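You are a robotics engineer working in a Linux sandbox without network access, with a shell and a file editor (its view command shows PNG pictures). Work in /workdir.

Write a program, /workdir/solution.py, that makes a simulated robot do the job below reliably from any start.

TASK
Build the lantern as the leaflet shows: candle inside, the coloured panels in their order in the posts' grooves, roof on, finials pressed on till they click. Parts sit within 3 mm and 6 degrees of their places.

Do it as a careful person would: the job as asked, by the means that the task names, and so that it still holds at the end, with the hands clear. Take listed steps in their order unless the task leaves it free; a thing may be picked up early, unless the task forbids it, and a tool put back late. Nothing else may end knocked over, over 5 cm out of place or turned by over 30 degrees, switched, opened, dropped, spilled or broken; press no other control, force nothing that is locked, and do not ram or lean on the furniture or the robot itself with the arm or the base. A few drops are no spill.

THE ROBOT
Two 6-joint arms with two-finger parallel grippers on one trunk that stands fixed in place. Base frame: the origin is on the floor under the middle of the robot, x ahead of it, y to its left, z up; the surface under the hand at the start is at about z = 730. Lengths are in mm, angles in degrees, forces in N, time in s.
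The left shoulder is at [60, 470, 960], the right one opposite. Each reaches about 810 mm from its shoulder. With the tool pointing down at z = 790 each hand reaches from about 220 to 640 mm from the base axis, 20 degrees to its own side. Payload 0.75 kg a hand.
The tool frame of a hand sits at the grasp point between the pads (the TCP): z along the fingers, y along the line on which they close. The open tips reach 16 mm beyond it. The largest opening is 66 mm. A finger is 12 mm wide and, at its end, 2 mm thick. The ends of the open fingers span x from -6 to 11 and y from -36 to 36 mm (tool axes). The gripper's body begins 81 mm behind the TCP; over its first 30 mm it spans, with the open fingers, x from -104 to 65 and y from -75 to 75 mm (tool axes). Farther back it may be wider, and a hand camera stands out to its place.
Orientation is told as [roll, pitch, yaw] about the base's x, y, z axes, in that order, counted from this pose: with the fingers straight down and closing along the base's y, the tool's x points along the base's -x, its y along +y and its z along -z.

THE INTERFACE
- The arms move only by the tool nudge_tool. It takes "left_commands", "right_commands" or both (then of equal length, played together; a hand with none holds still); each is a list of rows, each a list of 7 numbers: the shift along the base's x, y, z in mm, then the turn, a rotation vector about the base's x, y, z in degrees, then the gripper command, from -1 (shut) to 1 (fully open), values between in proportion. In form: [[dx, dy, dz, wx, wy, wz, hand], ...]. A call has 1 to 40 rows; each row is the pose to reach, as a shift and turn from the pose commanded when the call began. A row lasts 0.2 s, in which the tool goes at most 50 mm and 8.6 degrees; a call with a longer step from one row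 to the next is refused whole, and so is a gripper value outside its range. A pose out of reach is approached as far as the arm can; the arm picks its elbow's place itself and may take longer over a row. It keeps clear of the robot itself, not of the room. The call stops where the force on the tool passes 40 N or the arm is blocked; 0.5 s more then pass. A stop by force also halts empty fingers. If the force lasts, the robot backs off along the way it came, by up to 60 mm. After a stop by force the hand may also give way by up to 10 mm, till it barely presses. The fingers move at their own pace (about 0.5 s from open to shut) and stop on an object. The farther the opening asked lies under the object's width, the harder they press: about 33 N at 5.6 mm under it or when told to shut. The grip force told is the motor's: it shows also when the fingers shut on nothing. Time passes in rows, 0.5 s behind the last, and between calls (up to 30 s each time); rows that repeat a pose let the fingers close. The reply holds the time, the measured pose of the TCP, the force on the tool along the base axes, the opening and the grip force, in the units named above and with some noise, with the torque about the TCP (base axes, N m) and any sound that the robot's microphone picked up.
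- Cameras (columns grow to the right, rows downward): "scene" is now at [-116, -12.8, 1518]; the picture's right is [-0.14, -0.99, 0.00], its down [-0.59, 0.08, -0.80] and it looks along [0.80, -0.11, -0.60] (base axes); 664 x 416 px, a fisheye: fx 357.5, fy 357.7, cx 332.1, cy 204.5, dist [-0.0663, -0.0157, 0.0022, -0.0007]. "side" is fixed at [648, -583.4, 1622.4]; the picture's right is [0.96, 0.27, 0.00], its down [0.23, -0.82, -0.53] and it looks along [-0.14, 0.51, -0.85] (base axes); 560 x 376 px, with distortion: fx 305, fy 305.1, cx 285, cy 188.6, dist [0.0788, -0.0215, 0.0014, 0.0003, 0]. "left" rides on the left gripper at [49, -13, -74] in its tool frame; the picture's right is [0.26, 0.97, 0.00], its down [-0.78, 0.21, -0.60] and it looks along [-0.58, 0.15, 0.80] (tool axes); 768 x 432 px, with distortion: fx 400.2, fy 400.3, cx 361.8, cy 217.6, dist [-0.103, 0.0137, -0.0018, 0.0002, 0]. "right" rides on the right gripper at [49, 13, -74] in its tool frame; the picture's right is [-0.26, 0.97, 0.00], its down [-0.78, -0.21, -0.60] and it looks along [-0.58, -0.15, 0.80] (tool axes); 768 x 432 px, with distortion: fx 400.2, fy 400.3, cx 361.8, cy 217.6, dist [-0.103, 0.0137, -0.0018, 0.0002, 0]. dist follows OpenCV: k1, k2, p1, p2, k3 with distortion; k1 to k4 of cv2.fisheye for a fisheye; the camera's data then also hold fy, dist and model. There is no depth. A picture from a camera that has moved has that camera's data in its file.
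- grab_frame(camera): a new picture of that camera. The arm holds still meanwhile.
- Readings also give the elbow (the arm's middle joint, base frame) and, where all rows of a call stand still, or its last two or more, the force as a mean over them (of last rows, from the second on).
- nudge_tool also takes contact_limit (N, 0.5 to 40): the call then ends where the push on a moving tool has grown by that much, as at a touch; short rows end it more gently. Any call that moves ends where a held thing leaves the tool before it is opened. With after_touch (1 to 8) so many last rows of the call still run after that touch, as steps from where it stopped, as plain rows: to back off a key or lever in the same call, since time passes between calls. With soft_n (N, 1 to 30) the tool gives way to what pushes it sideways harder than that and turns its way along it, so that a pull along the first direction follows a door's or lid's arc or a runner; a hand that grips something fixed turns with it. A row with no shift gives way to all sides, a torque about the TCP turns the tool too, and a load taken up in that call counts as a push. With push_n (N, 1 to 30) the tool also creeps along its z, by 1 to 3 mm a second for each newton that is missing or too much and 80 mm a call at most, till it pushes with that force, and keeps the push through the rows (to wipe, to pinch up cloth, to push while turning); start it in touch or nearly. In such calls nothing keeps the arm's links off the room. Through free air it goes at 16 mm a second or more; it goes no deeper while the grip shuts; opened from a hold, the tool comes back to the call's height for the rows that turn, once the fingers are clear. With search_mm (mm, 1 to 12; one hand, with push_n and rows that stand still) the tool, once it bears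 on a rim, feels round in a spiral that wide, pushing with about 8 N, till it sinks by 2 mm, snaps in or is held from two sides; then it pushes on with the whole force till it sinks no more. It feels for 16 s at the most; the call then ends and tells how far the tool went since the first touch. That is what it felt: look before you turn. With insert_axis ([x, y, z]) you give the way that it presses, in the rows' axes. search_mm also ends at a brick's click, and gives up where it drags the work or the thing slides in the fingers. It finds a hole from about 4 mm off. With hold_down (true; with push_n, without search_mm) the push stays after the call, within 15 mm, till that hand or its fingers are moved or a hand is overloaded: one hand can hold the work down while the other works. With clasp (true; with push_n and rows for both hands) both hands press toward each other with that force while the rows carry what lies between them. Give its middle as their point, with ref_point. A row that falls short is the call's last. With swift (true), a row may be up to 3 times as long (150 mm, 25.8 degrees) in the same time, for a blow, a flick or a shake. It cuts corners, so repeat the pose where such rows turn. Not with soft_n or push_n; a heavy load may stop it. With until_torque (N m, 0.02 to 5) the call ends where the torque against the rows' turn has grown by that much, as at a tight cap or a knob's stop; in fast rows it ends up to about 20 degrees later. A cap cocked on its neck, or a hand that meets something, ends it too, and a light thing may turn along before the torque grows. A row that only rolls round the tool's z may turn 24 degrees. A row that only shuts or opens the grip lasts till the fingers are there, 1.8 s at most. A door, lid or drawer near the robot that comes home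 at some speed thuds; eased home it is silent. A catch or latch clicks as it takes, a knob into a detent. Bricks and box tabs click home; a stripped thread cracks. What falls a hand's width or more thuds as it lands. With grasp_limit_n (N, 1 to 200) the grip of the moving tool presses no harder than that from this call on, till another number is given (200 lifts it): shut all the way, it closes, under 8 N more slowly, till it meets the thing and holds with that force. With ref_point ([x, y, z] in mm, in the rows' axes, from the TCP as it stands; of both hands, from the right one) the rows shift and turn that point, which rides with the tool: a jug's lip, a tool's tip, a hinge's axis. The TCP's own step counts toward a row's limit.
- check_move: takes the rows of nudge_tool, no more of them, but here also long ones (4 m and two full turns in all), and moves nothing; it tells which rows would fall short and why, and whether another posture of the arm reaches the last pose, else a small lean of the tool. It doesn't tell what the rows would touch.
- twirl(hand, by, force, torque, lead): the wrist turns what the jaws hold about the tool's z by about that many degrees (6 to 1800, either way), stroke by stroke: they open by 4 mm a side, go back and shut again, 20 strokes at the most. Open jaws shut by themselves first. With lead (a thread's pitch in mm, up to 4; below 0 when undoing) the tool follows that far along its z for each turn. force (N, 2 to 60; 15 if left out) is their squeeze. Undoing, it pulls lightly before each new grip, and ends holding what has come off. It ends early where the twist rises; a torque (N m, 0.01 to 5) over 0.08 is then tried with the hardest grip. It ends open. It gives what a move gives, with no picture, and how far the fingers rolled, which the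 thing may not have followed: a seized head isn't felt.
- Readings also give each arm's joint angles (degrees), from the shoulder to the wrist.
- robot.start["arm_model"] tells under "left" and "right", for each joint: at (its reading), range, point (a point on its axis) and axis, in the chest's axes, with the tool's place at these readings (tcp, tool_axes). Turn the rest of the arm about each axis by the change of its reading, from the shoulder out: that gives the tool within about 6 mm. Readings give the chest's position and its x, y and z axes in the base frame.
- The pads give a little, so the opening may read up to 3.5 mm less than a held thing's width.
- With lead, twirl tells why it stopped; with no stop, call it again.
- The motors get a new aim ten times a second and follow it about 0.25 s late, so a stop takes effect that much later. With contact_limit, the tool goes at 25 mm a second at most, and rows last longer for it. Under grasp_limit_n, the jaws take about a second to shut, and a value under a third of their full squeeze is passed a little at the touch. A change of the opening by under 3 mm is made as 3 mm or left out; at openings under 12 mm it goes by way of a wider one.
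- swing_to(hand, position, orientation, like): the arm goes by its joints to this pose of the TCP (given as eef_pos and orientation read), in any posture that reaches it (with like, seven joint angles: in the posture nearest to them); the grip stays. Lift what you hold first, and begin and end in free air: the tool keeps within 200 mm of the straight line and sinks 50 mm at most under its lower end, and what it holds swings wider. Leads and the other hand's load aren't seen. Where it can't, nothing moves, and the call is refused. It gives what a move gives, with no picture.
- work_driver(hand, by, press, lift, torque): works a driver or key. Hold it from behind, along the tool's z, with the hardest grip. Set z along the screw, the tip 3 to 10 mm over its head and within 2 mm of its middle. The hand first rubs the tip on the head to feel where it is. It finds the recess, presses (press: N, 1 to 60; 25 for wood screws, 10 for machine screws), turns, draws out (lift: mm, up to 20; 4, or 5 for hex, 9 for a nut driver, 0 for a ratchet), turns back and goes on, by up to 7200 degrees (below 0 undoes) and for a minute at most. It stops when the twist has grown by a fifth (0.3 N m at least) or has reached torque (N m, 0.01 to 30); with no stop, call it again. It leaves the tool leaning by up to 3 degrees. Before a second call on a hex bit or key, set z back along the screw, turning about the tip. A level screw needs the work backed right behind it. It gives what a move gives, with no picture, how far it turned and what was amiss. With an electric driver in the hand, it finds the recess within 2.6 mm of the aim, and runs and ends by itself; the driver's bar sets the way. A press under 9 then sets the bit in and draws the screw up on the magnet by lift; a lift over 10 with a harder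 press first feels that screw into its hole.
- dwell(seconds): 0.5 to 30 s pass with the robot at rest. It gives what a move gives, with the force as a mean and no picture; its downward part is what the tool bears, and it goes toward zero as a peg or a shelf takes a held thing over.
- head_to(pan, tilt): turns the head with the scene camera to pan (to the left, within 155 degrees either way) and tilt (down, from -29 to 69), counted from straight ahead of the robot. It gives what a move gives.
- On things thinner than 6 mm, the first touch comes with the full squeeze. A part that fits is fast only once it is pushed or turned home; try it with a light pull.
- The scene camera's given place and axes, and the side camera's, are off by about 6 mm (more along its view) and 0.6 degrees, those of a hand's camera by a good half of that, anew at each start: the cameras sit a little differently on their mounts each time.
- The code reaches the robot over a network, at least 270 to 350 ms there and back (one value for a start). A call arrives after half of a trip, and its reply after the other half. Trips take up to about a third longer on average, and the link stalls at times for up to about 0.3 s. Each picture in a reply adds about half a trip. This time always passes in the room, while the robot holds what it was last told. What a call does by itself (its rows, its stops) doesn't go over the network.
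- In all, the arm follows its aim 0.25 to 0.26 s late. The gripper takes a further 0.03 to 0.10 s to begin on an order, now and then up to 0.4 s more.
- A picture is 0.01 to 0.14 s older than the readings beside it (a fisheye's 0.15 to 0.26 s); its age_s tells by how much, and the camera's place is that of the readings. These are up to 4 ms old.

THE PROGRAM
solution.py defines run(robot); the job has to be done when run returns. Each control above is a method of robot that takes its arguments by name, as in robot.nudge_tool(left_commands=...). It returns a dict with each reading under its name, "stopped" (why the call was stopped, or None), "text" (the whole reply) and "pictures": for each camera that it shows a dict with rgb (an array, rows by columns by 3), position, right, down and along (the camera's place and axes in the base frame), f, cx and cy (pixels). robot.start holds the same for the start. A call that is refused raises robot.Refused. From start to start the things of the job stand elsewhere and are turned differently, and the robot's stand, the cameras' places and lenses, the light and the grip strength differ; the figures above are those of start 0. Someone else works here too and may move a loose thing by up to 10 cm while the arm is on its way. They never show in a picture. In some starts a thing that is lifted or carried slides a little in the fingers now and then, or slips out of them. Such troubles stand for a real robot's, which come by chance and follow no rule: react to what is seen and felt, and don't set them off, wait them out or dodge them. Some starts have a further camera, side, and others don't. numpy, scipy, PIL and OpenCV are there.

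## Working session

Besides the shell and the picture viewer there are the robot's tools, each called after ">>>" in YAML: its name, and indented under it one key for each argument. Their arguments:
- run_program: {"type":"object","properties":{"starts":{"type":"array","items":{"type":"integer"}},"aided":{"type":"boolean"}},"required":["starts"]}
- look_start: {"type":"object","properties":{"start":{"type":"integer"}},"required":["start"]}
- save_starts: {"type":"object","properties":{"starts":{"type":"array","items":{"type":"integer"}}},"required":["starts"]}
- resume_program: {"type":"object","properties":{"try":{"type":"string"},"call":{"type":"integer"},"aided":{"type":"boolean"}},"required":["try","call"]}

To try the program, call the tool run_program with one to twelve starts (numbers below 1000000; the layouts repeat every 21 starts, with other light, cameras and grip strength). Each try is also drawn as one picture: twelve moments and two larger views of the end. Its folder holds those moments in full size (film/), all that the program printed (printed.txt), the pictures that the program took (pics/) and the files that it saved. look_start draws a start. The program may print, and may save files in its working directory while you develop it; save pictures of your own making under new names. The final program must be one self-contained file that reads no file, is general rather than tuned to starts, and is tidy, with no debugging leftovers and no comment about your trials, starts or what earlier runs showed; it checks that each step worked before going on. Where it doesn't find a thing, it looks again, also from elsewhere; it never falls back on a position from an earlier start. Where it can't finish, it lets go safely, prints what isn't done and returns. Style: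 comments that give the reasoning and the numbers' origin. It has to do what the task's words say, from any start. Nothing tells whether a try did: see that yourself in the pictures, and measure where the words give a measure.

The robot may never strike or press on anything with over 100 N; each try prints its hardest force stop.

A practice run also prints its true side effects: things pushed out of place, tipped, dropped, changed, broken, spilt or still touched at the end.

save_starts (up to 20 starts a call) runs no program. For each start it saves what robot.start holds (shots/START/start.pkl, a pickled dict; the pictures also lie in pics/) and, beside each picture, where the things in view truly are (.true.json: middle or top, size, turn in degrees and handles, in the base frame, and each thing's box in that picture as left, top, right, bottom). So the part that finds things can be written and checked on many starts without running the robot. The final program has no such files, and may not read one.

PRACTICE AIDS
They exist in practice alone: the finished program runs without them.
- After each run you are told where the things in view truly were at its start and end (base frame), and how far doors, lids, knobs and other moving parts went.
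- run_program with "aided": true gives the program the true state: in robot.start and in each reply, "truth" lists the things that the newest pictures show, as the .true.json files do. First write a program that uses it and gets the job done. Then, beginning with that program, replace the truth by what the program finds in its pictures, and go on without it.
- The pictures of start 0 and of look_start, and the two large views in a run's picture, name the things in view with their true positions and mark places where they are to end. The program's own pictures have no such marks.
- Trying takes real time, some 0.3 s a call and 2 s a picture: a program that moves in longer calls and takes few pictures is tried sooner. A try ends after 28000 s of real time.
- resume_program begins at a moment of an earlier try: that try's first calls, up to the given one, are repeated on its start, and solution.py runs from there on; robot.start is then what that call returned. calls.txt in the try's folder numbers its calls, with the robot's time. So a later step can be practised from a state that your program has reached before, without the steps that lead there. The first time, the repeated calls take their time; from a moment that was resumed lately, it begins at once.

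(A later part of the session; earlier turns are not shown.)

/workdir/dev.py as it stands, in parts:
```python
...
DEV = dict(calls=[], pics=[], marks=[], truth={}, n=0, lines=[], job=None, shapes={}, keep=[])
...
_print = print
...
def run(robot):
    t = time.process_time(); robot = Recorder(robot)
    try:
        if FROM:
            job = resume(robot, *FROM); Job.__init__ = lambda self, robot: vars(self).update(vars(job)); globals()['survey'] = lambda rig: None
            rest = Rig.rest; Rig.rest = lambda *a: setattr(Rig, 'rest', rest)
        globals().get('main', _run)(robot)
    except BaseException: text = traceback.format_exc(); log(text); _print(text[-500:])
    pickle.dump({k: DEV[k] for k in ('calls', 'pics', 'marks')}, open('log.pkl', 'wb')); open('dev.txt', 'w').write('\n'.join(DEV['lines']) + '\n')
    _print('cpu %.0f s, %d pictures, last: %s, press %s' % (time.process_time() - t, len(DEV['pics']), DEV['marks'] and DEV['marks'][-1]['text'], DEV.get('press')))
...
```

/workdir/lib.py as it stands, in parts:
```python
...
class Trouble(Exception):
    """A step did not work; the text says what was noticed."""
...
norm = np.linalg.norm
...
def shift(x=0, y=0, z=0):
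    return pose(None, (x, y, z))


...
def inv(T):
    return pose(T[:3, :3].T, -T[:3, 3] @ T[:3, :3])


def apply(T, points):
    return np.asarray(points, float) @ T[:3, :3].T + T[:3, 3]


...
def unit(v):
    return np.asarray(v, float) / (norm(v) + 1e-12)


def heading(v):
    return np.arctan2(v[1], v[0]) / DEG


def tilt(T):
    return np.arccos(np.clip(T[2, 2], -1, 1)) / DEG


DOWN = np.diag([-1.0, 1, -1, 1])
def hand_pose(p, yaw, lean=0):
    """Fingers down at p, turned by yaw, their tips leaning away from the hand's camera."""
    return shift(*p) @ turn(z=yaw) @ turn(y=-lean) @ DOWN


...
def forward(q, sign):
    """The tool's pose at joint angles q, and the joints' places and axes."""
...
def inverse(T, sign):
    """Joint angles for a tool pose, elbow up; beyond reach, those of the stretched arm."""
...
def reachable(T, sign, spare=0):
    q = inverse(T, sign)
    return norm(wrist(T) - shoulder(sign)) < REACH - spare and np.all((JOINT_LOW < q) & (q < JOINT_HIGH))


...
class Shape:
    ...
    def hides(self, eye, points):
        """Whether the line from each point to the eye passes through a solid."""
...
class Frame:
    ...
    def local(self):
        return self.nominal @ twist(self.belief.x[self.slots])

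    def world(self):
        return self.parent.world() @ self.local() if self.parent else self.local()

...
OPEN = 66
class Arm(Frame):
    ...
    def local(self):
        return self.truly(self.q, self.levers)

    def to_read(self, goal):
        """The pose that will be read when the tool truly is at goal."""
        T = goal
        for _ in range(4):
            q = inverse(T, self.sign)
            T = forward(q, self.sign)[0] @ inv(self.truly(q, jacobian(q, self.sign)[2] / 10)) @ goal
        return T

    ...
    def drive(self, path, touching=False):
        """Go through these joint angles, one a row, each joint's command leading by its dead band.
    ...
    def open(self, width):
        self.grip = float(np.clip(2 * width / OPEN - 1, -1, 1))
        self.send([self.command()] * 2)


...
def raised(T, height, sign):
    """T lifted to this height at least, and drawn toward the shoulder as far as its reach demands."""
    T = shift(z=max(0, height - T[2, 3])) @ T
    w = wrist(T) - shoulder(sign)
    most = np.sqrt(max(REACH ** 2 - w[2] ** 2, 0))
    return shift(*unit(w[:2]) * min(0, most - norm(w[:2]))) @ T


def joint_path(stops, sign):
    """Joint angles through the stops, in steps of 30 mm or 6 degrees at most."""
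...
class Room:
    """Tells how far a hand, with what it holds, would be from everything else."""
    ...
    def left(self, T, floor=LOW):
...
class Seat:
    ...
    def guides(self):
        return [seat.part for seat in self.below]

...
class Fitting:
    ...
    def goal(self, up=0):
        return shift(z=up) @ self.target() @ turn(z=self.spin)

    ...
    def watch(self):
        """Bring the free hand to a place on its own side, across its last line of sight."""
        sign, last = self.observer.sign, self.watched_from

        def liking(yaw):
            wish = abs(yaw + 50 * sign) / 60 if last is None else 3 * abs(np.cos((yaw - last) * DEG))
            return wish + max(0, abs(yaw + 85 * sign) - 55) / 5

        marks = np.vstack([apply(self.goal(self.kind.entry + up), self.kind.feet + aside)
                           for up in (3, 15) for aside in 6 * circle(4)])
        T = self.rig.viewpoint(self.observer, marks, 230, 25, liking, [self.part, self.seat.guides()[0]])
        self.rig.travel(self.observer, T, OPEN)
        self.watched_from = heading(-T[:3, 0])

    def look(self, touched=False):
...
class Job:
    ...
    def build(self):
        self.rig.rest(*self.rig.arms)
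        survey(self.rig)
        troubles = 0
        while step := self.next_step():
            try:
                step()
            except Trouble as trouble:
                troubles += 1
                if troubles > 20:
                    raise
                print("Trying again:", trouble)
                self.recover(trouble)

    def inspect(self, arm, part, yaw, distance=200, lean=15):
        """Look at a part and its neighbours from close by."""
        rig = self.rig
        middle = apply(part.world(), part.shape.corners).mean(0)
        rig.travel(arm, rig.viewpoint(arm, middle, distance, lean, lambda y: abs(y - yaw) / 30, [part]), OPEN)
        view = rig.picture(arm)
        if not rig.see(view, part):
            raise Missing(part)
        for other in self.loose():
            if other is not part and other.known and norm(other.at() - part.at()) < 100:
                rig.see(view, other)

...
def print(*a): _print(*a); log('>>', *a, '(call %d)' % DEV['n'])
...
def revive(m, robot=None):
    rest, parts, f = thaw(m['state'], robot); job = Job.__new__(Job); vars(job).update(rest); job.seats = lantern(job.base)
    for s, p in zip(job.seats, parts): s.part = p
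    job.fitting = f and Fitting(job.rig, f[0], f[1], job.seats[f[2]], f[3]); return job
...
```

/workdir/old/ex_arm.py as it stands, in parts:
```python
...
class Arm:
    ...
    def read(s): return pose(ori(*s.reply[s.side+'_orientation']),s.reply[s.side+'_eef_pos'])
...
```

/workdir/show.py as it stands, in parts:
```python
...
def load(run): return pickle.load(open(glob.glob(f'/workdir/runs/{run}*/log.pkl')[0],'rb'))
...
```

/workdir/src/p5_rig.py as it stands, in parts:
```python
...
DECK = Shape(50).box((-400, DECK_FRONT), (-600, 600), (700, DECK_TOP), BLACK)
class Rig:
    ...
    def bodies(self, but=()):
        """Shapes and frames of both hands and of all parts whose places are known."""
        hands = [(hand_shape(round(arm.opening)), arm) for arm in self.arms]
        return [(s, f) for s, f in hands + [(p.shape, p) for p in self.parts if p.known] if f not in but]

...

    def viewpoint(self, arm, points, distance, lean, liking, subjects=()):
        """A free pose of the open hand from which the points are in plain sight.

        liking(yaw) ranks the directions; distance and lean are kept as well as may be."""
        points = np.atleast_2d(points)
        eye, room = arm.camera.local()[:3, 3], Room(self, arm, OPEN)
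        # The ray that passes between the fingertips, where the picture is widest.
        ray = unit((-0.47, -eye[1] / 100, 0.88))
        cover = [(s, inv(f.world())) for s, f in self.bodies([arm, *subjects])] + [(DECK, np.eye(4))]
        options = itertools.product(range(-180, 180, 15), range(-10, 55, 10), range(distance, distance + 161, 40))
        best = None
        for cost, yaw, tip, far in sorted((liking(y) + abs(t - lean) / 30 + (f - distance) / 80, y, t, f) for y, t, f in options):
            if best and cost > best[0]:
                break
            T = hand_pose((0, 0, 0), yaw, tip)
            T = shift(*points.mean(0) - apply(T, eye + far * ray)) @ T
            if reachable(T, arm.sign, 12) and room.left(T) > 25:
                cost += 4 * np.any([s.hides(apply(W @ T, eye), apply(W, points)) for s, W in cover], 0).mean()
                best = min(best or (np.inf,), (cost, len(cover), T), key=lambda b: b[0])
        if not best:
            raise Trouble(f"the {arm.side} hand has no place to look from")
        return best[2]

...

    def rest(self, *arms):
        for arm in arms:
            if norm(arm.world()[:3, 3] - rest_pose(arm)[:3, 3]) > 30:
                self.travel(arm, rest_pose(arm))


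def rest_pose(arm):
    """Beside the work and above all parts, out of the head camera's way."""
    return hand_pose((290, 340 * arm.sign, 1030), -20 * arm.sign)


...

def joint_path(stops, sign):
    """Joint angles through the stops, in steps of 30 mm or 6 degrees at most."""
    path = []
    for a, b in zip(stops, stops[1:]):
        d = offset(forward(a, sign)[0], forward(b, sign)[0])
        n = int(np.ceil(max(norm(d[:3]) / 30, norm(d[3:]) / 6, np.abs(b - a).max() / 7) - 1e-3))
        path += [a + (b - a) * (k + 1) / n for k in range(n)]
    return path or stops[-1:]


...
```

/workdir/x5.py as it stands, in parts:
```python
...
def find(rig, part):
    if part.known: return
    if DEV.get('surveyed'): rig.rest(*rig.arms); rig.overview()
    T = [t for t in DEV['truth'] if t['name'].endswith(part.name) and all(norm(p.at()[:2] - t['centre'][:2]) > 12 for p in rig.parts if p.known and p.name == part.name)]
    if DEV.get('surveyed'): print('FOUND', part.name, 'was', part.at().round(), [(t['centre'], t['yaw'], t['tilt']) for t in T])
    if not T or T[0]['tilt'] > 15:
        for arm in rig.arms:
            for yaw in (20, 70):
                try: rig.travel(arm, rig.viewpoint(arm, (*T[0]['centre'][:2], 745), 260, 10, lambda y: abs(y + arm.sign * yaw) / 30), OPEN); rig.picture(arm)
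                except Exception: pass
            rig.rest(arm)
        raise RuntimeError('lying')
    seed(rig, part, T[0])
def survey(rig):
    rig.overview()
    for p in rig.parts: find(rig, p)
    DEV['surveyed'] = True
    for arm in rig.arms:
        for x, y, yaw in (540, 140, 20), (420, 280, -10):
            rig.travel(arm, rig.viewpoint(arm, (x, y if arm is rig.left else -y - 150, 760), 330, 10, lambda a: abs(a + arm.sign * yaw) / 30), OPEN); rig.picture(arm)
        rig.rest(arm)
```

>>> run_program:
  starts: [2,3]
  aided: true

```text
start 2: the program ran to its end; ended at 1097 s after 650 calls; force stops 0; side effects: lantern panel0 is still touched; picture: runs/025_start2/film.png
truly, at the start (base frame, mm): lantern base middle [549.0, -95.0, 741.0], turned -87.0 degrees; candle holder middle [320.0, 220.0, 745.0], turned 122.0 degrees; battery candle middle [394.0, 192.0, 748.0], turned 10.0 degrees; grooved post middle [593.0, 253.0, 812.0], turned -90.0 degrees; red panel middle [554.0, -280.0, 792.0], turned -93.0 degrees; grooved post middle [593.0, 193.0, 812.0], turned 0.0 degrees; yellow panel middle [466.0, -274.0, 792.0], turned -93.0 degrees; grooved post middle [593.0, 133.0, 812.0], turned 0.0 degrees; green panel middle [598.0, -282.0, 792.0], turned -93.0 degrees; grooved post middle [593.0, 73.0, 812.0], turned -90.0 degrees; blue panel middle [510.0, -277.0, 792.0], turned -93.0 degrees; domed roof middle [526.0, -418.0, 766.0], turned -93.0 degrees; brass finial middle [473.0, 123.0, 751.0], turned -90.0 degrees; brass finial middle [473.0, 68.0, 751.0], turned -90.0 degrees; brass finial middle [525.0, 123.0, 751.0], turned -90.0 degrees; brass finial middle [525.0, 68.0, 751.0], turned -90.0 degrees
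truly, at the end (base frame, mm): lantern base middle [309.0, -4.0, 741.0], turned -90.0 degrees; candle holder middle [310.0, -5.0, 753.0], turned 105.0 degrees; battery candle middle [311.0, -5.0, 779.0], turned -31.0 degrees; grooved post middle [259.0, 47.0, 812.0], turned -91.0 degrees; red panel middle [259.0, -5.0, 961.0], turned -89.0 degrees; grooved post middle [359.0, -54.0, 812.0], turned 90.0 degrees; yellow panel middle [309.0, -53.0, 808.0], turned 179.0 degrees; grooved post middle [259.0, -53.0, 812.0], turned 2.0 degrees; green panel middle [359.0, -4.0, 808.0], turned -90.0 degrees; grooved post middle [360.0, 46.0, 812.0], turned 176.0 degrees; blue panel middle [309.0, 46.0, 808.0], turned 179.0 degrees; domed roof middle [525.0, -418.0, 766.0], turned -93.0 degrees; brass finial middle [472.0, 123.0, 751.0], turned -90.0 degrees; brass finial middle [472.0, 68.0, 751.0], turned -90.0 degrees; brass finial middle [524.0, 123.0, 751.0], turned -90.0 degrees; brass finial middle [524.0, 68.0, 751.0], turned -90.0 degrees
Trying again: the left hand has no free way
Trying again: the left hand has no free way
Trying again: the left hand has no free way
Trying again: the left hand has no free way
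Trying again: the left hand has no free way
Trying again: the left hand has no free way
Trying again: the left hand has no free way
Trying again: the left hand has no free way
Trying again: the left hand has no free way
Trying again: the left hand has no free way
Trying again: the left hand has no free way
Trying again: the left hand has no free way
Trying again: the left hand has no free way
Trying again: the left hand has no free way
Trying again: the left hand has no free way
Trying again: the left hand has no free way
Trying again: the left hand has no free way
Trying again: the left hand has no free way
Trying again: the left hand has no free way
Trying again: the left hand has no free way
File "solution.py", line 1373, in set_in
    fitting.enter()
    ~~~~~~~~~~~~~^^
  File "solution.py", line 1183, in enter
    self.watch()
    ~~~~~~~~~~^^
  File "solution.py", line 1488, in g
    r = f(self, *a, **k)
  File "solution.py", line 1121, in watch
    self.rig.travel(self.observer, T, OPEN)
    ~~~~~~~~~~~~~~~^^^^^^^^^^^^^^^^^^^^^^^^
  File "solution.py", line 875, in travel
    raise Trouble(f"the {arm.side} hand has no free way")
<run_path>.Trouble: the left hand has no free way

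cpu 76 s, 128 pictures, last: set_in red panel, press None

start 3: the program ran to its end; ended at 1041 s after 603 calls; force stops 0; side effects: lantern panel0 is still touched; picture: runs/025_start3/film.png
truly, at the start (base frame, mm): lantern base middle [536.0, -111.0, 741.0], turned -93.0 degrees; candle holder middle [469.0, 214.0, 751.0], turned -5.0 degrees; battery candle middle [337.0, 236.0, 748.0], turned 57.0 degrees; grooved post middle [593.0, 253.0, 812.0], turned -90.0 degrees; red panel middle [558.0, -277.0, 792.0], turned -90.0 degrees; grooved post middle [593.0, 193.0, 812.0], turned 0.0 degrees; yellow panel middle [470.0, -277.0, 792.0], turned -90.0 degrees; grooved post middle [593.0, 133.0, 812.0], turned 0.0 degrees; green panel middle [602.0, -277.0, 792.0], turned -90.0 degrees; grooved post middle [593.0, 73.0, 812.0], turned -90.0 degrees; blue panel middle [514.0, -277.0, 792.0], turned -90.0 degrees; domed roof middle [538.0, -417.0, 766.0], turned -90.0 degrees; brass finial middle [473.0, 123.0, 751.0], turned -90.0 degrees; brass finial middle [473.0, 68.0, 751.0], turned -90.0 degrees; brass finial middle [525.0, 123.0, 751.0], turned -90.0 degrees; brass finial middle [525.0, 68.0, 751.0], turned -90.0 degrees
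truly, at the end (base frame, mm): lantern base middle [313.0, -6.0, 741.0], turned -92.0 degrees; candle holder middle [314.0, -7.0, 753.0], turned -33.0 degrees; battery candle middle [313.0, -7.0, 779.0], turned 29.0 degrees; grooved post middle [265.0, 46.0, 812.0], turned -91.0 degrees; red panel middle [263.0, -3.0, 961.0], turned -93.0 degrees; grooved post middle [362.0, -58.0, 812.0], turned 87.0 degrees; yellow panel middle [311.0, -55.0, 808.0], turned 178.0 degrees; grooved post middle [261.0, -54.0, 812.0], turned -2.0 degrees; green panel middle [363.0, -7.0, 808.0], turned -92.0 degrees; grooved post middle [365.0, 42.0, 812.0], turned 177.0 degrees; blue panel middle [315.0, 44.0, 808.0], turned 178.0 degrees; domed roof middle [537.0, -417.0, 766.0], turned -90.0 degrees; brass finial middle [469.0, 123.0, 751.0], turned -90.0 degrees; brass finial middle [470.0, 68.0, 751.0], turned -90.0 degrees; brass finial middle [521.0, 123.0, 751.0], turned -90.0 degrees; brass finial middle [522.0, 68.0, 751.0], turned -90.0 degrees
Trying again: the left hand has no free way
Trying again: the left hand has no free way
Trying again: the left hand has no free way
Trying again: the left hand has no free way
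Trying again: the left hand has no free way
Trying again: the left hand has no free way
Trying again: the left hand has no free way
Trying again: the left hand has no free way
Trying again: the left hand has no free way
Trying again: the left hand has no free way
Trying again: the left hand has no free way
Trying again: the left hand has no free way
Trying again: the left hand has no free way
Trying again: the left hand has no free way
Trying again: the left hand has no free way
Trying again: the left hand has no free way
Trying again: the left hand has no free way
Trying again: the left hand has no free way
Trying again: the left hand has no free way
Trying again: the left hand has no free way
File "solution.py", line 1373, in set_in
    fitting.enter()
    ~~~~~~~~~~~~~^^
  File "solution.py", line 1183, in enter
    self.watch()
    ~~~~~~~~~~^^
  File "solution.py", line 1488, in g
    r = f(self, *a, **k)
  File "solution.py", line 1121, in watch
    self.rig.travel(self.observer, T, OPEN)
    ~~~~~~~~~~~~~~~^^^^^^^^^^^^^^^^^^^^^^^^
  File "solution.py", line 875, in travel
    raise Trouble(f"the {arm.side} hand has no free way")
<run_path>.Trouble: the left hand has no free way

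cpu 68 s, 110 pictures, last: set_in red panel, press None
```

```bash
cd /workdir; grep -n "== call\|RESULT\|plan\|False\|>>" runs/025_start2/dev.txt | cut -c1-140 | head -60; tail -32 runs/025_start2/dev.txt | head -5; python - <<'E'
from lib import *
from show import load
L=load('025_start2'); job=revive(L['marks'][-1]); rig=job.rig; f=job.fitting
print([ (a.world()[:3,3].round(), round(heading(-a.world()[:3,0]))) for a in rig.arms])
def tr(arm,goal,opening=None):
    room=Room(rig,arm,66); print('goal',goal[:3,3].round(),heading(-goal[:3,0]),tilt(goal@DOWN),room.left(goal),inverse(goal,arm.sign))
    for h in (0,1100):
        stops=[arm.world()]+[raised(T,h,arm.sign) for T in (arm.world(),goal)]+[goal]
        print([round(room.left(forward(q,arm.sign)[0])) for q in joint_path([inverse(T,arm.sign) for T in stops],arm.sign)])
rig.travel=tr; f.watch(); f.watch()
E
```

```text
3:== call 14 t 28: fetch_base 
8:== call 36 t 66: fetch_base 
13:== call 47 t 91: take holder
14:  plan holder [320. 220. 730.] -> [313.  -9. 738.] left lean 0 pads [ 0.  0. 26.] yaws -43 -61 1.6s
19:== call 59 t 110: set_in holder
46:  RESULT holder [1.2 0.5]
47:== call 83 t 148: take candle
48:  plan candle [394. 192. 729.] -> [313.  -8. 761.] left lean 0 pads [ 0.  0. 17.] yaws -35 -76 1.8s
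52:== call 103 t 177: set_in candle
66:   pic 26 candle: False found 0.66 surprise 9.7 n 110 move [-0.9  0.7 -1.2  0.1  0.2  0. ] 
89:  RESULT candle [1.6 0.9]
90:== call 131 t 220: take post
91:  plan post [593. 253. 752.] -> [263.  43. 752.] left lean 10 pads [ 0.  0. 95.] yaws 0 -1 1.1s
96:== call 148 t 246: set_in post
132:  RESULT post [1.3 0.6]
133:== call 181 t 320: take post
134:  plan post [593. 133. 752.] -> [258. -54. 752.] left lean 25 pads [ 0.  0. 95.] yaws 0 -1 0.6s
142:== call 199 t 346: set_in post
178:  RESULT post [2.2 3.1]
179:== call 229 t 405: take post
180:  plan post [591.  73. 753.] -> [358.  45. 752.] left lean 30 pads [ 0.  0. 80.] yaws -1 -91 0.2s
186:== call 244 t 428: set_in post
257:  RESULT post [1.8 1.6]
258:== call 308 t 533: take post
259:  plan post [591. 193. 753.] -> [358. -54. 752.] left lean 15 pads [ 0.  0. 80.] yaws -90 -1 0.1s
264:== call 325 t 559: set_in post
337:  RESULT post [1.  2.4]
338:== call 389 t 672: take blue panel
339:  plan blue panel [ 510. -277.  736.] -> [309.  47. 751.] right lean 25 pads [  0.   0. 105.] yaws 87 -2 0.0s
346:== call 408 t 701: set_in blue panel
363:>> Trying again: the left hand has no free way (call 419)
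364:== call 420 t 727: set_in blue panel
438:  RESULT blue panel [1.2 0.1]
439:== call 465 t 797: take green panel
440:  plan green panel [ 598. -283.  736.] -> [359.  -5. 752.] right lean 15 pads [  0.   0. 105.] yaws 87 90 0.0s
445:== call 480 t 821: set_in green panel
515:  RESULT green panel [2.1 0.4]
516:== call 523 t 894: take yellow panel
517:  plan yellow panel [ 469. -274.  735.] -> [308. -54. 751.] right lean 0 pads [ 0.  0. 97.] yaws 86 0 0.0s
522:== call 541 t 921: set_in yellow panel
604:  RESULT yellow panel [0.9 0.3]
605:== call 596 t 1011: take red panel
606:  plan red panel [ 555. -280.  737.] -> [258.  -3. 751.] right lean 0 pads [ 0.  0. 97.] yaws 86 89 0.0s
610:== call 611 t 1035: set_in red panel
611:>> Trying again: the left hand has no free way (call 612)
612:== call 613 t 1042: set_in red panel
613:>> Trying again: the left hand has no free way (call 614)
614:== call 615 t 1045: set_in red panel
615:>> Trying again: the left hand has no free way (call 616)
616:== call 617 t 1048: set_in red panel
617:>> Trying again: the left hand has no free way (call 618)
618:== call 619 t 1051: set_in red panel
619:>> Trying again: the left hand has no free way (call 620)
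620:== call 621 t 1054: set_in red panel
621:>> Trying again: the left hand has no free way (call 622)
622:== call 623 t 1057: set_in red panel
623:>> Trying again: the left hand has no free way (call 624)
624:== call 625 t 1060: set_in red panel
625:>> Trying again: the left hand has no free way (call 626)
626:== call 627 t 1063: set_in red panel
== call 643 t 1087: set_in red panel
>> Trying again: the left hand has no free way (call 644)
== call 645 t 1090: set_in red panel
>> Trying again: the left hand has no free way (call 646)
== call 647 t 1093: set_in red panel
[(array([ 288.,  342., 1040.]), -21), (array([ 257.,   -1., 1017.]), 91)]
goal [138.  52. 933.] -29.999999999999996 40.00000000000001 39.307822082244684 [ 95.34   8.39 114.21 -49.39  50.31  95.74]
[60, 60, 60, 60, 37, 21, 14, 4, -12, -13, 8, 17, 39]
[60, 60, 60, 60, 60, 60, 48, 24, 4, 0, 10, 11, 21, 38, 38, 36, 24, 18, 22, 39]
goal [313. 115. 933.] -119.99999999999999 40.00000000000001 31.084018655446414 [  37.55   15.63  103.56   45.44   63.42 -104.61]
[60, 60, 60, 60, 60, 60, 60, 60, 57, 47, 38, 30, 27, 24, 23, 25, 28, 31]
[60, 60, 60, 60, 60, 60, 60, 60, 60, 59, 58, 59, 58, 56, 53, 49, 43, 37, 33, 29, 21, 24, 17, 6, 5, 12, 31]
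```

```bash
cd /workdir; python - <<'E'
s=open('src/p5_rig.py').read()
a=s.index("    def viewpoint(self"); b=s.index("    def rest(self")
s=s[:a]+'''    def face(self, arm, points, distance, lean, liking, subjects=()):
        """Bring the open hand to a place from which the points are in plain sight.

        liking(yaw) ranks the directions; distance and lean are kept as well as may be."""
        points = np.atleast_2d(points)
        eye, room = arm.camera.local()[:3, 3], Room(self, arm, OPEN)
        # The ray that passes between the fingertips, where the picture is widest.
        ray = unit((-0.47, -eye[1] / 100, 0.88))
        cover = [(s, inv(f.world())) for s, f in self.bodies([arm, *subjects])] + [(DECK, np.eye(4))]
        options = itertools.product(range(-180, 180, 15), range(-10, 55, 10), range(distance, distance + 161, 40))
        best = np.inf, None
        for cost, yaw, tip, far in sorted((liking(y) + abs(t - lean) / 30 + (f - distance) / 80, y, t, f) for y, t, f in options):
            if cost > best[0]:
                break
            T = hand_pose((0, 0, 0), yaw, tip)
            T = shift(*points.mean(0) - apply(T, eye + far * ray)) @ T
            if reachable(T, arm.sign, 12) and room.left(T) > 25:
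                cost += 4 * np.any([s.hides(apply(W @ T, eye), apply(W, points)) for s, W in cover], 0).mean()
                if cost < best[0] and route(room, arm, T)[0] > -5:
                    best = cost, T
        if best[1] is None:
            raise Trouble(f"the {arm.side} hand has no place to look from")
        self.travel(arm, best[1], OPEN)

    # -- getting about

    def travel(self, arm, goal, opening=None):
        """Go to a pose in free air, and have the fingers this far open there."""
        if opening and opening < arm.opening - 3:
            arm.open(opening)
        spare, path = route(Room(self, arm, arm.opening), arm, goal)
        if spare < -15:
            raise Trouble(f"the {arm.side} hand has no free way")
        first, last = arm.q - inverse(arm.world(), arm.sign), inverse(arm.to_read(goal), arm.sign) - path[-1]
        arm.drive([q + first + (last - first) * (k + 1) / len(path) for k, q in enumerate(path)])
        if opening and opening > arm.opening + 3:
            arm.open(opening)

'''+s[b:]
s=s.replace('''def joint_path(stops, sign):''','''def route(room, arm, goal):
    """The simplest way with room to spare, or else the least tight: the mm it lacks, and its joint angles."""
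    start, outward = arm.world(), shift(y=130 * arm.sign)
    ends = [(T[:3, 3], room.left(T)) for T in (start, goal)]
    detours = [], [outward @ start], [outward @ goal], [outward @ start, outward @ goal], [rest_pose(arm)]
    best = -np.inf, None
    for via, height in itertools.product(detours, (0, 860, 920, 980, 1040, 1100)):
        stops = [start] + [raised(T, height, arm.sign) for T in [start] + via + [goal]] + [goal]
        path, spare = joint_path([inverse(T, arm.sign) for T in stops], arm.sign), 0
        for q in path:
            T = forward(q, arm.sign)[0]
            # On its way the arm trails by a centimetre or two; near the ends there may be less room.
            wanted = min([25] + [left - 3 + 0.15 * norm(T[:3, 3] - p) for p, left in ends])
            spare = min(spare, room.left(T) - wanted)
            if spare < best[0]:
                break
        if spare > best[0] + 1 or spare == 0:
            best = spare, path
        if spare == 0:
            break
    return best


def joint_path(stops, sign):''')
open('src/p5_rig.py','w').write(s)
s=open('src/p6_skills.py').read()
s=s.replace('''        T = self.rig.viewpoint(self.observer, marks, 230, 25, liking, [self.part, self.seat.guides()[0]])
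        self.rig.travel(self.observer, T, OPEN)
        self.watched_from = heading(-T[:3, 0])
''','''        self.rig.face(self.observer, marks, 230, 25, liking, [self.part, self.seat.guides()[0]])
        self.watched_from = heading(-self.observer.world()[:3, 0])
''')
open('src/p6_skills.py','w').write(s)
s=open('src/p8_job.py').read()
s=s.replace("rig.travel(arm, rig.viewpoint(arm, middle, distance, lean, lambda y: abs(y - yaw) / 30, [part]), OPEN)","rig.face(arm, middle, distance, lean, lambda y: abs(y - yaw) / 30, [part])")
s=s.replace("troubles > 20","troubles > 5")
open('src/p8_job.py','w').write(s)
s=open('x5.py').read()
s=s.replace("rig.travel(arm, rig.viewpoint(arm, (*T[0]['centre'][:2], 745), 260, 10, lambda y: abs(y + arm.sign * yaw) / 30), OPEN)","rig.face(arm, (*T[0]['centre'][:2], 745), 260, 10, lambda y: abs(y + arm.sign * yaw) / 30)")
s=s.replace("rig.travel(arm, rig.viewpoint(arm, (x, y if arm is rig.left else -y - 150, 760), 330, 10, lambda a: abs(a + arm.sign * yaw) / 30), OPEN)","rig.face(arm, (x, y if arm is rig.left else -y - 150, 760), 330, 10, lambda a: abs(a + arm.sign * yaw) / 30)")
open('x5.py','w').write(s)
s=open('dev.py').read()
s=s.replace("_print(text[-500:])","_print(text[-200:])")
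open('dev.py','w').write(s)
E
./build.sh x5.py; python - <<'E'
from lib import *
from show import load
L=load('025_start2'); job=revive(L['marks'][-1]); rig=job.rig; f=job.fitting
def tr(arm,goal,opening=None):
    room=Room(rig,arm,66); print('goal',goal[:3,3].round(),heading(-goal[:3,0]),tilt(goal@DOWN),room.left(goal)); sp,path=route(room,arm,goal); print(sp,[round(room.left(forward(q,arm.sign)[0])) for q in path]); print(DEV['lines'][-1])
rig.travel=tr; t=time.time(); f.watch(); f.watch(); _=print(time.time()-t)
E
```

```text
goal [138.  52. 933.] -29.999999999999996 40.00000000000001 39.307822082244684
0 [60, 60, 60, 60, 60, 58, 57, 60, 56, 51, 51, 60, 58, 54, 58, 59, 59, 51, 39]
>> 0 [60, 60, 60, 60, 60, 58, 57, 60, 56, 51, 51, 60, 58, 54, 58, 59, 59, 51, 39] (call 0)
goal [280. 125. 933.] -105.0 40.000000000000014 26.041954567618404
0 [60, 60, 60, 60, 60, 60, 60, 60, 60, 60, 60, 60, 60, 60, 60, 56, 49, 41, 33, 26]
>> 0 [60, 60, 60, 60, 60, 60, 60, 60, 60, 60, 60, 60, 60, 60, 60, 56, 49, 41, 33, 26] (call 0)
0.7288196086883545
```

>>> run_program:
  starts: [1,4,5,6,7,8]
  aided: true

```text
start 1: the program ran to its end; ended at 1400 s after 825 calls; force stops 0; side effects: none; picture: runs/026_start1/film.png
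truly, at the start (base frame, mm): lantern base middle [536.0, -161.0, 741.0], turned -89.0 degrees; candle holder middle [480.0, 155.0, 751.0], turned 150.0 degrees; battery candle middle [351.0, 246.0, 748.0], turned -48.0 degrees; grooved post middle [593.0, 203.0, 812.0], turned -90.0 degrees; red panel middle [553.0, -332.0, 792.0], turned -87.0 degrees; grooved post middle [593.0, 143.0, 812.0], turned 0.0 degrees; yellow panel middle [465.0, -337.0, 792.0], turned -87.0 degrees; grooved post middle [593.0, 83.0, 812.0], turned 0.0 degrees; green panel middle [596.0, -330.0, 792.0], turned -87.0 degrees; grooved post middle [593.0, 23.0, 812.0], turned -90.0 degrees; blue panel middle [509.0, -334.0, 792.0], turned -87.0 degrees; domed roof middle [540.0, -473.0, 766.0], turned -87.0 degrees; brass finial middle [473.0, 73.0, 751.0], turned -90.0 degrees; brass finial middle [473.0, 18.0, 751.0], turned -90.0 degrees; brass finial middle [525.0, 73.0, 751.0], turned -90.0 degrees; brass finial middle [525.0, 18.0, 751.0], turned -90.0 degrees
truly, at the end (base frame, mm): lantern base middle [316.0, -16.0, 741.0], turned -90.0 degrees; candle holder middle [317.0, -17.0, 753.0], turned 121.0 degrees; battery candle middle [318.0, -17.0, 779.0], turned -75.0 degrees; grooved post middle [266.0, 35.0, 812.0], turned -90.0 degrees; red panel middle [266.0, -15.0, 808.0], turned -89.0 degrees; grooved post middle [367.0, -66.0, 812.0], turned 90.0 degrees; yellow panel middle [316.0, -66.0, 808.0], turned -180.0 degrees; grooved post middle [266.0, -66.0, 812.0], turned 0.0 degrees; green panel middle [366.0, -16.0, 808.0], turned -90.0 degrees; grooved post middle [366.0, 34.0, 812.0], turned 179.0 degrees; blue panel middle [316.0, 35.0, 808.0], turned 180.0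 degrees; domed roof middle [316.0, -17.0, 897.0], turned 0.0 degrees; brass finial middle [366.0, 34.0, 891.0], turned -121.0 degrees; brass finial middle [266.0, 35.0, 891.0], turned -58.0 degrees; brass finial middle [266.0, -66.0, 891.0], turned -134.0 degrees; brass finial middle [367.0, -66.0, 891.0], turned -106.0 degrees
Trying again: the holder is not where it was
FOUND holder was [481. 154. 735.] [([543.0, 135.0, 751.0], 146.0, 0)]
cpu 136 s, 178 pictures, last: done, press [15, 14, 17, 9]

start 4: the program ran to its end; ended at 1877 s after 1079 calls; force stops 0; side effects: none; picture: runs/026_start4/film.png
truly, at the start (base frame, mm): lantern base middle [528.0, -97.0, 741.0], turned -90.0 degrees; candle holder middle [419.0, 180.0, 747.0], turned 72.0 degrees; battery candle middle [503.0, 262.0, 754.0], turned 146.0 degrees; grooved post middle [593.0, 253.0, 812.0], turned -90.0 degrees; red panel middle [572.0, -282.0, 792.0], turned -94.0 degrees; grooved post middle [593.0, 193.0, 812.0], turned 0.0 degrees; yellow panel middle [484.0, -276.0, 792.0], turned -94.0 degrees; grooved post middle [593.0, 133.0, 812.0], turned 0.0 degrees; green panel middle [616.0, -285.0, 792.0], turned -94.0 degrees; grooved post middle [593.0, 73.0, 812.0], turned -90.0 degrees; blue panel middle [528.0, -279.0, 792.0], turned -94.0 degrees; domed roof middle [543.0, -420.0, 766.0], turned -94.0 degrees; brass finial middle [473.0, 123.0, 751.0], turned -90.0 degrees; brass finial middle [473.0, 68.0, 751.0], turned -90.0 degrees; brass finial middle [525.0, 123.0, 751.0], turned -90.0 degrees; brass finial middle [525.0, 68.0, 751.0], turned -90.0 degrees
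truly, at the end (base frame, mm): lantern base middle [311.0, -5.0, 741.0], turned -90.0 degrees; candle holder middle [310.0, -4.0, 753.0], turned 46.0 degrees; battery candle middle [309.0, -4.0, 779.0], turned 30.0 degrees; grooved post middle [261.0, 46.0, 812.0], turned -90.0 degrees; red panel middle [260.0, -4.0, 808.0], turned -91.0 degrees; grooved post middle [360.0, -56.0, 812.0], turned 87.0 degrees; yellow panel middle [310.0, -55.0, 808.0], turned 179.0 degrees; grooved post middle [260.0, -55.0, 813.0], turned -1.0 degrees; green panel middle [360.0, -5.0, 808.0], turned -90.0 degrees; grooved post middle [361.0, 45.0, 813.0], turned 176.0 degrees; blue panel middle [310.0, 46.0, 808.0], turned 180.0 degrees; domed roof middle [311.0, -5.0, 897.0], turned 0.0 degrees; brass finial middle [361.0, 45.0, 891.0], turned -122.0 degrees; brass finial middle [260.0, 46.0, 891.0], turned -137.0 degrees; brass finial middle [360.0, -56.0, 891.0], turned -124.0 degrees; brass finial middle [259.0, -55.0, 891.0], turned -135.0 degrees
Trying again: the roof sticks
Trying again: the finial is not where it was
FOUND finial was [471. 123. 737.] [([539.0, 186.0, 751.0], -88.0, 0)]
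Trying again: the right arm was stopped (stopped in row 12 (right hand): the arm was blocked; the commanded pose is now the measured one)
Trying again: the right arm was stopped (stopped in row 8 (right hand): the arm was blocked (upper arm on something outside); the commanded pose is now the measured one)
cpu 227 s, 223 pictures, last: done, press [26, 29, 23, 16]

start 5: the program ran to its end; ended at 1617 s after 905 calls; force stops 0; side effects: none; picture: runs/026_start5/film.png
truly, at the start (base frame, mm): lantern base middle [552.0, -124.0, 741.0], turned -89.0 degrees; candle holder middle [475.0, 283.0, 751.0], turned 89.0 degrees; battery candle middle [357.0, 205.0, 748.0], turned -119.0 degrees; grooved post middle [593.0, 253.0, 812.0], turned -90.0 degrees; red panel middle [568.0, -283.0, 792.0], turned -90.0 degrees; grooved post middle [593.0, 193.0, 812.0], turned 0.0 degrees; yellow panel middle [480.0, -283.0, 792.0], turned -90.0 degrees; grooved post middle [593.0, 133.0, 812.0], turned 0.0 degrees; green panel middle [612.0, -283.0, 792.0], turned -90.0 degrees; grooved post middle [593.0, 73.0, 812.0], turned -90.0 degrees; blue panel middle [524.0, -283.0, 792.0], turned -90.0 degrees; domed roof middle [548.0, -423.0, 766.0], turned -90.0 degrees; brass finial middle [473.0, 123.0, 751.0], turned -90.0 degrees; brass finial middle [473.0, 68.0, 751.0], turned -90.0 degrees; brass finial middle [525.0, 123.0, 751.0], turned -90.0 degrees; brass finial middle [525.0, 68.0, 751.0], turned -90.0 degrees
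truly, at the end (base frame, mm): lantern base middle [312.0, -11.0, 741.0], turned -89.0 degrees; candle holder middle [311.0, -10.0, 753.0], turned 77.0 degrees; battery candle middle [311.0, -10.0, 779.0], turned -134.0 degrees; grooved post middle [261.0, 38.0, 812.0], turned -89.0 degrees; red panel middle [262.0, -12.0, 808.0], turned -89.0 degrees; grooved post middle [363.0, -60.0, 812.0], turned 90.0 degrees; yellow panel middle [312.0, -61.0, 808.0], turned -179.0 degrees; grooved post middle [262.0, -62.0, 812.0], turned 0.0 degrees; green panel middle [362.0, -10.0, 808.0], turned -89.0 degrees; grooved post middle [361.0, 40.0, 812.0], turned 179.0 degrees; blue panel middle [311.0, 40.0, 808.0], turned -179.0 degrees; domed roof middle [312.0, -12.0, 897.0], turned 1.0 degrees; brass finial middle [361.0, 40.0, 891.0], turned -105.0 degrees; brass finial middle [261.0, 38.0, 891.0], turned -119.0 degrees; brass finial middle [262.0, -62.0, 891.0], turned -97.0 degrees; brass finial middle [363.0, -60.0, 891.0], turned -105.0 degrees
Trying again: the finial is not where it was
FOUND finial was [472.  69. 737.] [([473.0, 139.0, 751.0], -92.0, 0)]
Trying again: the right arm was stopped (stopped in row 10 (right hand): the arm was blocked; the commanded pose is now the measured one)
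cpu 168 s, 173 pictures, last: done, press [24, 28, 7, 12]

start 6: the program ran to its end; ended at 1953 s after 1127 calls; force stops 0; side effects: none; picture: runs/026_start6/film.png
truly, at the start (base frame, mm): lantern base middle [559.0, -82.0, 741.0], turned -86.0 degrees; candle holder middle [419.0, 198.0, 747.0], turned -56.0 degrees; battery candle middle [288.0, 233.0, 748.0], turned 146.0 degrees; grooved post middle [593.0, 253.0, 812.0], turned -90.0 degrees; red panel middle [558.0, -277.0, 792.0], turned -90.0 degrees; grooved post middle [593.0, 193.0, 812.0], turned 0.0 degrees; yellow panel middle [470.0, -277.0, 792.0], turned -90.0 degrees; grooved post middle [593.0, 133.0, 812.0], turned 0.0 degrees; green panel middle [602.0, -277.0, 792.0], turned -90.0 degrees; grooved post middle [593.0, 73.0, 812.0], turned -90.0 degrees; blue panel middle [514.0, -277.0, 792.0], turned -90.0 degrees; domed roof middle [538.0, -417.0, 766.0], turned -90.0 degrees; brass finial middle [473.0, 123.0, 751.0], turned -90.0 degrees; brass finial middle [473.0, 68.0, 751.0], turned -90.0 degrees; brass finial middle [525.0, 123.0, 751.0], turned -90.0 degrees; brass finial middle [525.0, 68.0, 751.0], turned -90.0 degrees
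truly, at the end (base frame, mm): lantern base middle [314.0, -14.0, 741.0], turned -89.0 degrees; candle holder middle [314.0, -14.0, 753.0], turned -75.0 degrees; battery candle middle [314.0, -16.0, 779.0], turned 121.0 degrees; grooved post middle [263.0, 35.0, 812.0], turned -90.0 degrees; red panel middle [263.0, -15.0, 808.0], turned -89.0 degrees; grooved post middle [365.0, -64.0, 812.0], turned 91.0 degrees; yellow panel middle [314.0, -65.0, 808.0], turned -179.0 degrees; grooved post middle [265.0, -66.0, 812.0], turned 1.0 degrees; green panel middle [365.0, -13.0, 808.0], turned -89.0 degrees; grooved post middle [364.0, 36.0, 812.0], turned -179.0 degrees; blue panel middle [313.0, 36.0, 808.0], turned -179.0 degrees; domed roof middle [315.0, -14.0, 897.0], turned 1.0 degrees; brass finial middle [263.0, 35.0, 891.0], turned -104.0 degrees; brass finial middle [364.0, 36.0, 891.0], turned -120.0 degrees; brass finial middle [265.0, -66.0, 891.0], turned -134.0 degrees; brass finial middle [365.0, -64.0, 891.0], turned -105.0 degrees
Trying again: the red panel does not sit right
Trying again: the red panel does not sit right
Trying again: the right arm was stopped (stopped in row 9 (right hand): the arm was blocked; the commanded pose is now the measured one)
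cpu 194 s, 227 pictures, last: done, press [28, 8, 9, 28]

start 7: the program ran to its end; ended at 1509 s after 874 calls; force stops 0; side effects: none; picture: runs/026_start7/film.png
truly, at the start (base frame, mm): lantern base middle [554.0, -115.0, 741.0], turned -83.0 degrees; candle holder middle [484.0, 352.0, 745.0], turned -100.0 degrees; battery candle middle [382.0, 223.0, 748.0], turned 177.0 degrees; grooved post middle [593.0, 253.0, 812.0], turned -90.0 degrees; red panel middle [566.0, -281.0, 792.0], turned -89.0 degrees; grooved post middle [593.0, 193.0, 812.0], turned 0.0 degrees; yellow panel middle [478.0, -283.0, 792.0], turned -89.0 degrees; grooved post middle [593.0, 133.0, 812.0], turned 0.0 degrees; green panel middle [610.0, -281.0, 792.0], turned -89.0 degrees; grooved post middle [593.0, 73.0, 812.0], turned -90.0 degrees; blue panel middle [522.0, -282.0, 792.0], turned -89.0 degrees; domed roof middle [548.0, -422.0, 766.0], turned -89.0 degrees; brass finial middle [473.0, 123.0, 751.0], turned -90.0 degrees; brass finial middle [473.0, 68.0, 751.0], turned -90.0 degrees; brass finial middle [525.0, 123.0, 751.0], turned -90.0 degrees; brass finial middle [525.0, 68.0, 751.0], turned -90.0 degrees
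truly, at the end (base frame, mm): lantern base middle [316.0, -14.0, 741.0], turned -92.0 degrees; candle holder middle [317.0, -14.0, 753.0], turned -152.0 degrees; battery candle middle [317.0, -14.0, 779.0], turned 148.0 degrees; grooved post middle [267.0, 38.0, 813.0], turned -92.0 degrees; red panel middle [266.0, -13.0, 808.0], turned -92.0 degrees; grooved post middle [364.0, -66.0, 813.0], turned 85.0 degrees; yellow panel middle [314.0, -64.0, 808.0], turned 178.0 degrees; grooved post middle [264.0, -62.0, 812.0], turned -2.0 degrees; green panel middle [365.0, -17.0, 808.0], turned -92.0 degrees; grooved post middle [368.0, 34.0, 812.0], turned 176.0 degrees; blue panel middle [318.0, 36.0, 808.0], turned 178.0 degrees; domed roof middle [316.0, -14.0, 897.0], turned -3.0 degrees; brass finial middle [267.0, 38.0, 891.0], turned -123.0 degrees; brass finial middle [368.0, 34.0, 891.0], turned -103.0 degrees; brass finial middle [264.0, -62.0, 891.0], turned -137.0 degrees; brass finial middle [364.0, -67.0, 891.0], turned -107.0 degrees
Trying again: the finial is not where it was
FOUND finial was [471. 124. 736.] [([491.0, 192.0, 751.0], -94.0, 0)]
cpu 178 s, 180 pictures, last: done, press [23, 22, 26, 30]

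start 8: the program ran to its end; ended at 1570 s after 886 calls; force stops 0; side effects: none; picture: runs/026_start8/film.png
truly, at the start (base frame, mm): lantern base middle [532.0, -114.0, 741.0], turned -92.0 degrees; candle holder middle [491.0, 235.0, 751.0], turned 19.0 degrees; battery candle middle [380.0, 241.0, 748.0], turned -60.0 degrees; grooved post middle [593.0, 253.0, 812.0], turned -90.0 degrees; red panel middle [543.0, -278.0, 792.0], turned -90.0 degrees; grooved post middle [593.0, 193.0, 812.0], turned 0.0 degrees; yellow panel middle [455.0, -279.0, 792.0], turned -90.0 degrees; grooved post middle [593.0, 133.0, 812.0], turned 0.0 degrees; green panel middle [587.0, -278.0, 792.0], turned -90.0 degrees; grooved post middle [593.0, 73.0, 812.0], turned -90.0 degrees; blue panel middle [499.0, -279.0, 792.0], turned -90.0 degrees; domed roof middle [524.0, -418.0, 766.0], turned -90.0 degrees; brass finial middle [473.0, 123.0, 751.0], turned -90.0 degrees; brass finial middle [473.0, 68.0, 751.0], turned -90.0 degrees; brass finial middle [525.0, 123.0, 751.0], turned -90.0 degrees; brass finial middle [525.0, 68.0, 751.0], turned -90.0 degrees
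truly, at the end (base frame, mm): lantern base middle [315.0, -12.0, 741.0], turned -91.0 degrees; candle holder middle [316.0, -12.0, 753.0], turned 29.0 degrees; battery candle middle [317.0, -12.0, 779.0], turned -91.0 degrees; grooved post middle [266.0, 38.0, 813.0], turned -92.0 degrees; red panel middle [266.0, -11.0, 808.0], turned -91.0 degrees; grooved post middle [364.0, -64.0, 813.0], turned 90.0 degrees; yellow panel middle [315.0, -63.0, 808.0], turned 179.0 degrees; grooved post middle [265.0, -62.0, 812.0], turned -1.0 degrees; green panel middle [365.0, -13.0, 808.0], turned -90.0 degrees; grooved post middle [366.0, 37.0, 812.0], turned 176.0 degrees; blue panel middle [317.0, 38.0, 808.0], turned -180.0 degrees; domed roof middle [315.0, -12.0, 897.0], turned -1.0 degrees; brass finial middle [266.0, 38.0, 891.0], turned -106.0 degrees; brass finial middle [366.0, 37.0, 891.0], turned -121.0 degrees; brass finial middle [265.0, -62.0, 891.0], turned -135.0 degrees; brass finial middle [364.0, -64.0, 891.0], turned -106.0 degrees
cpu 154 s, 188 pictures, last: done, press [23, 29, 28]
```

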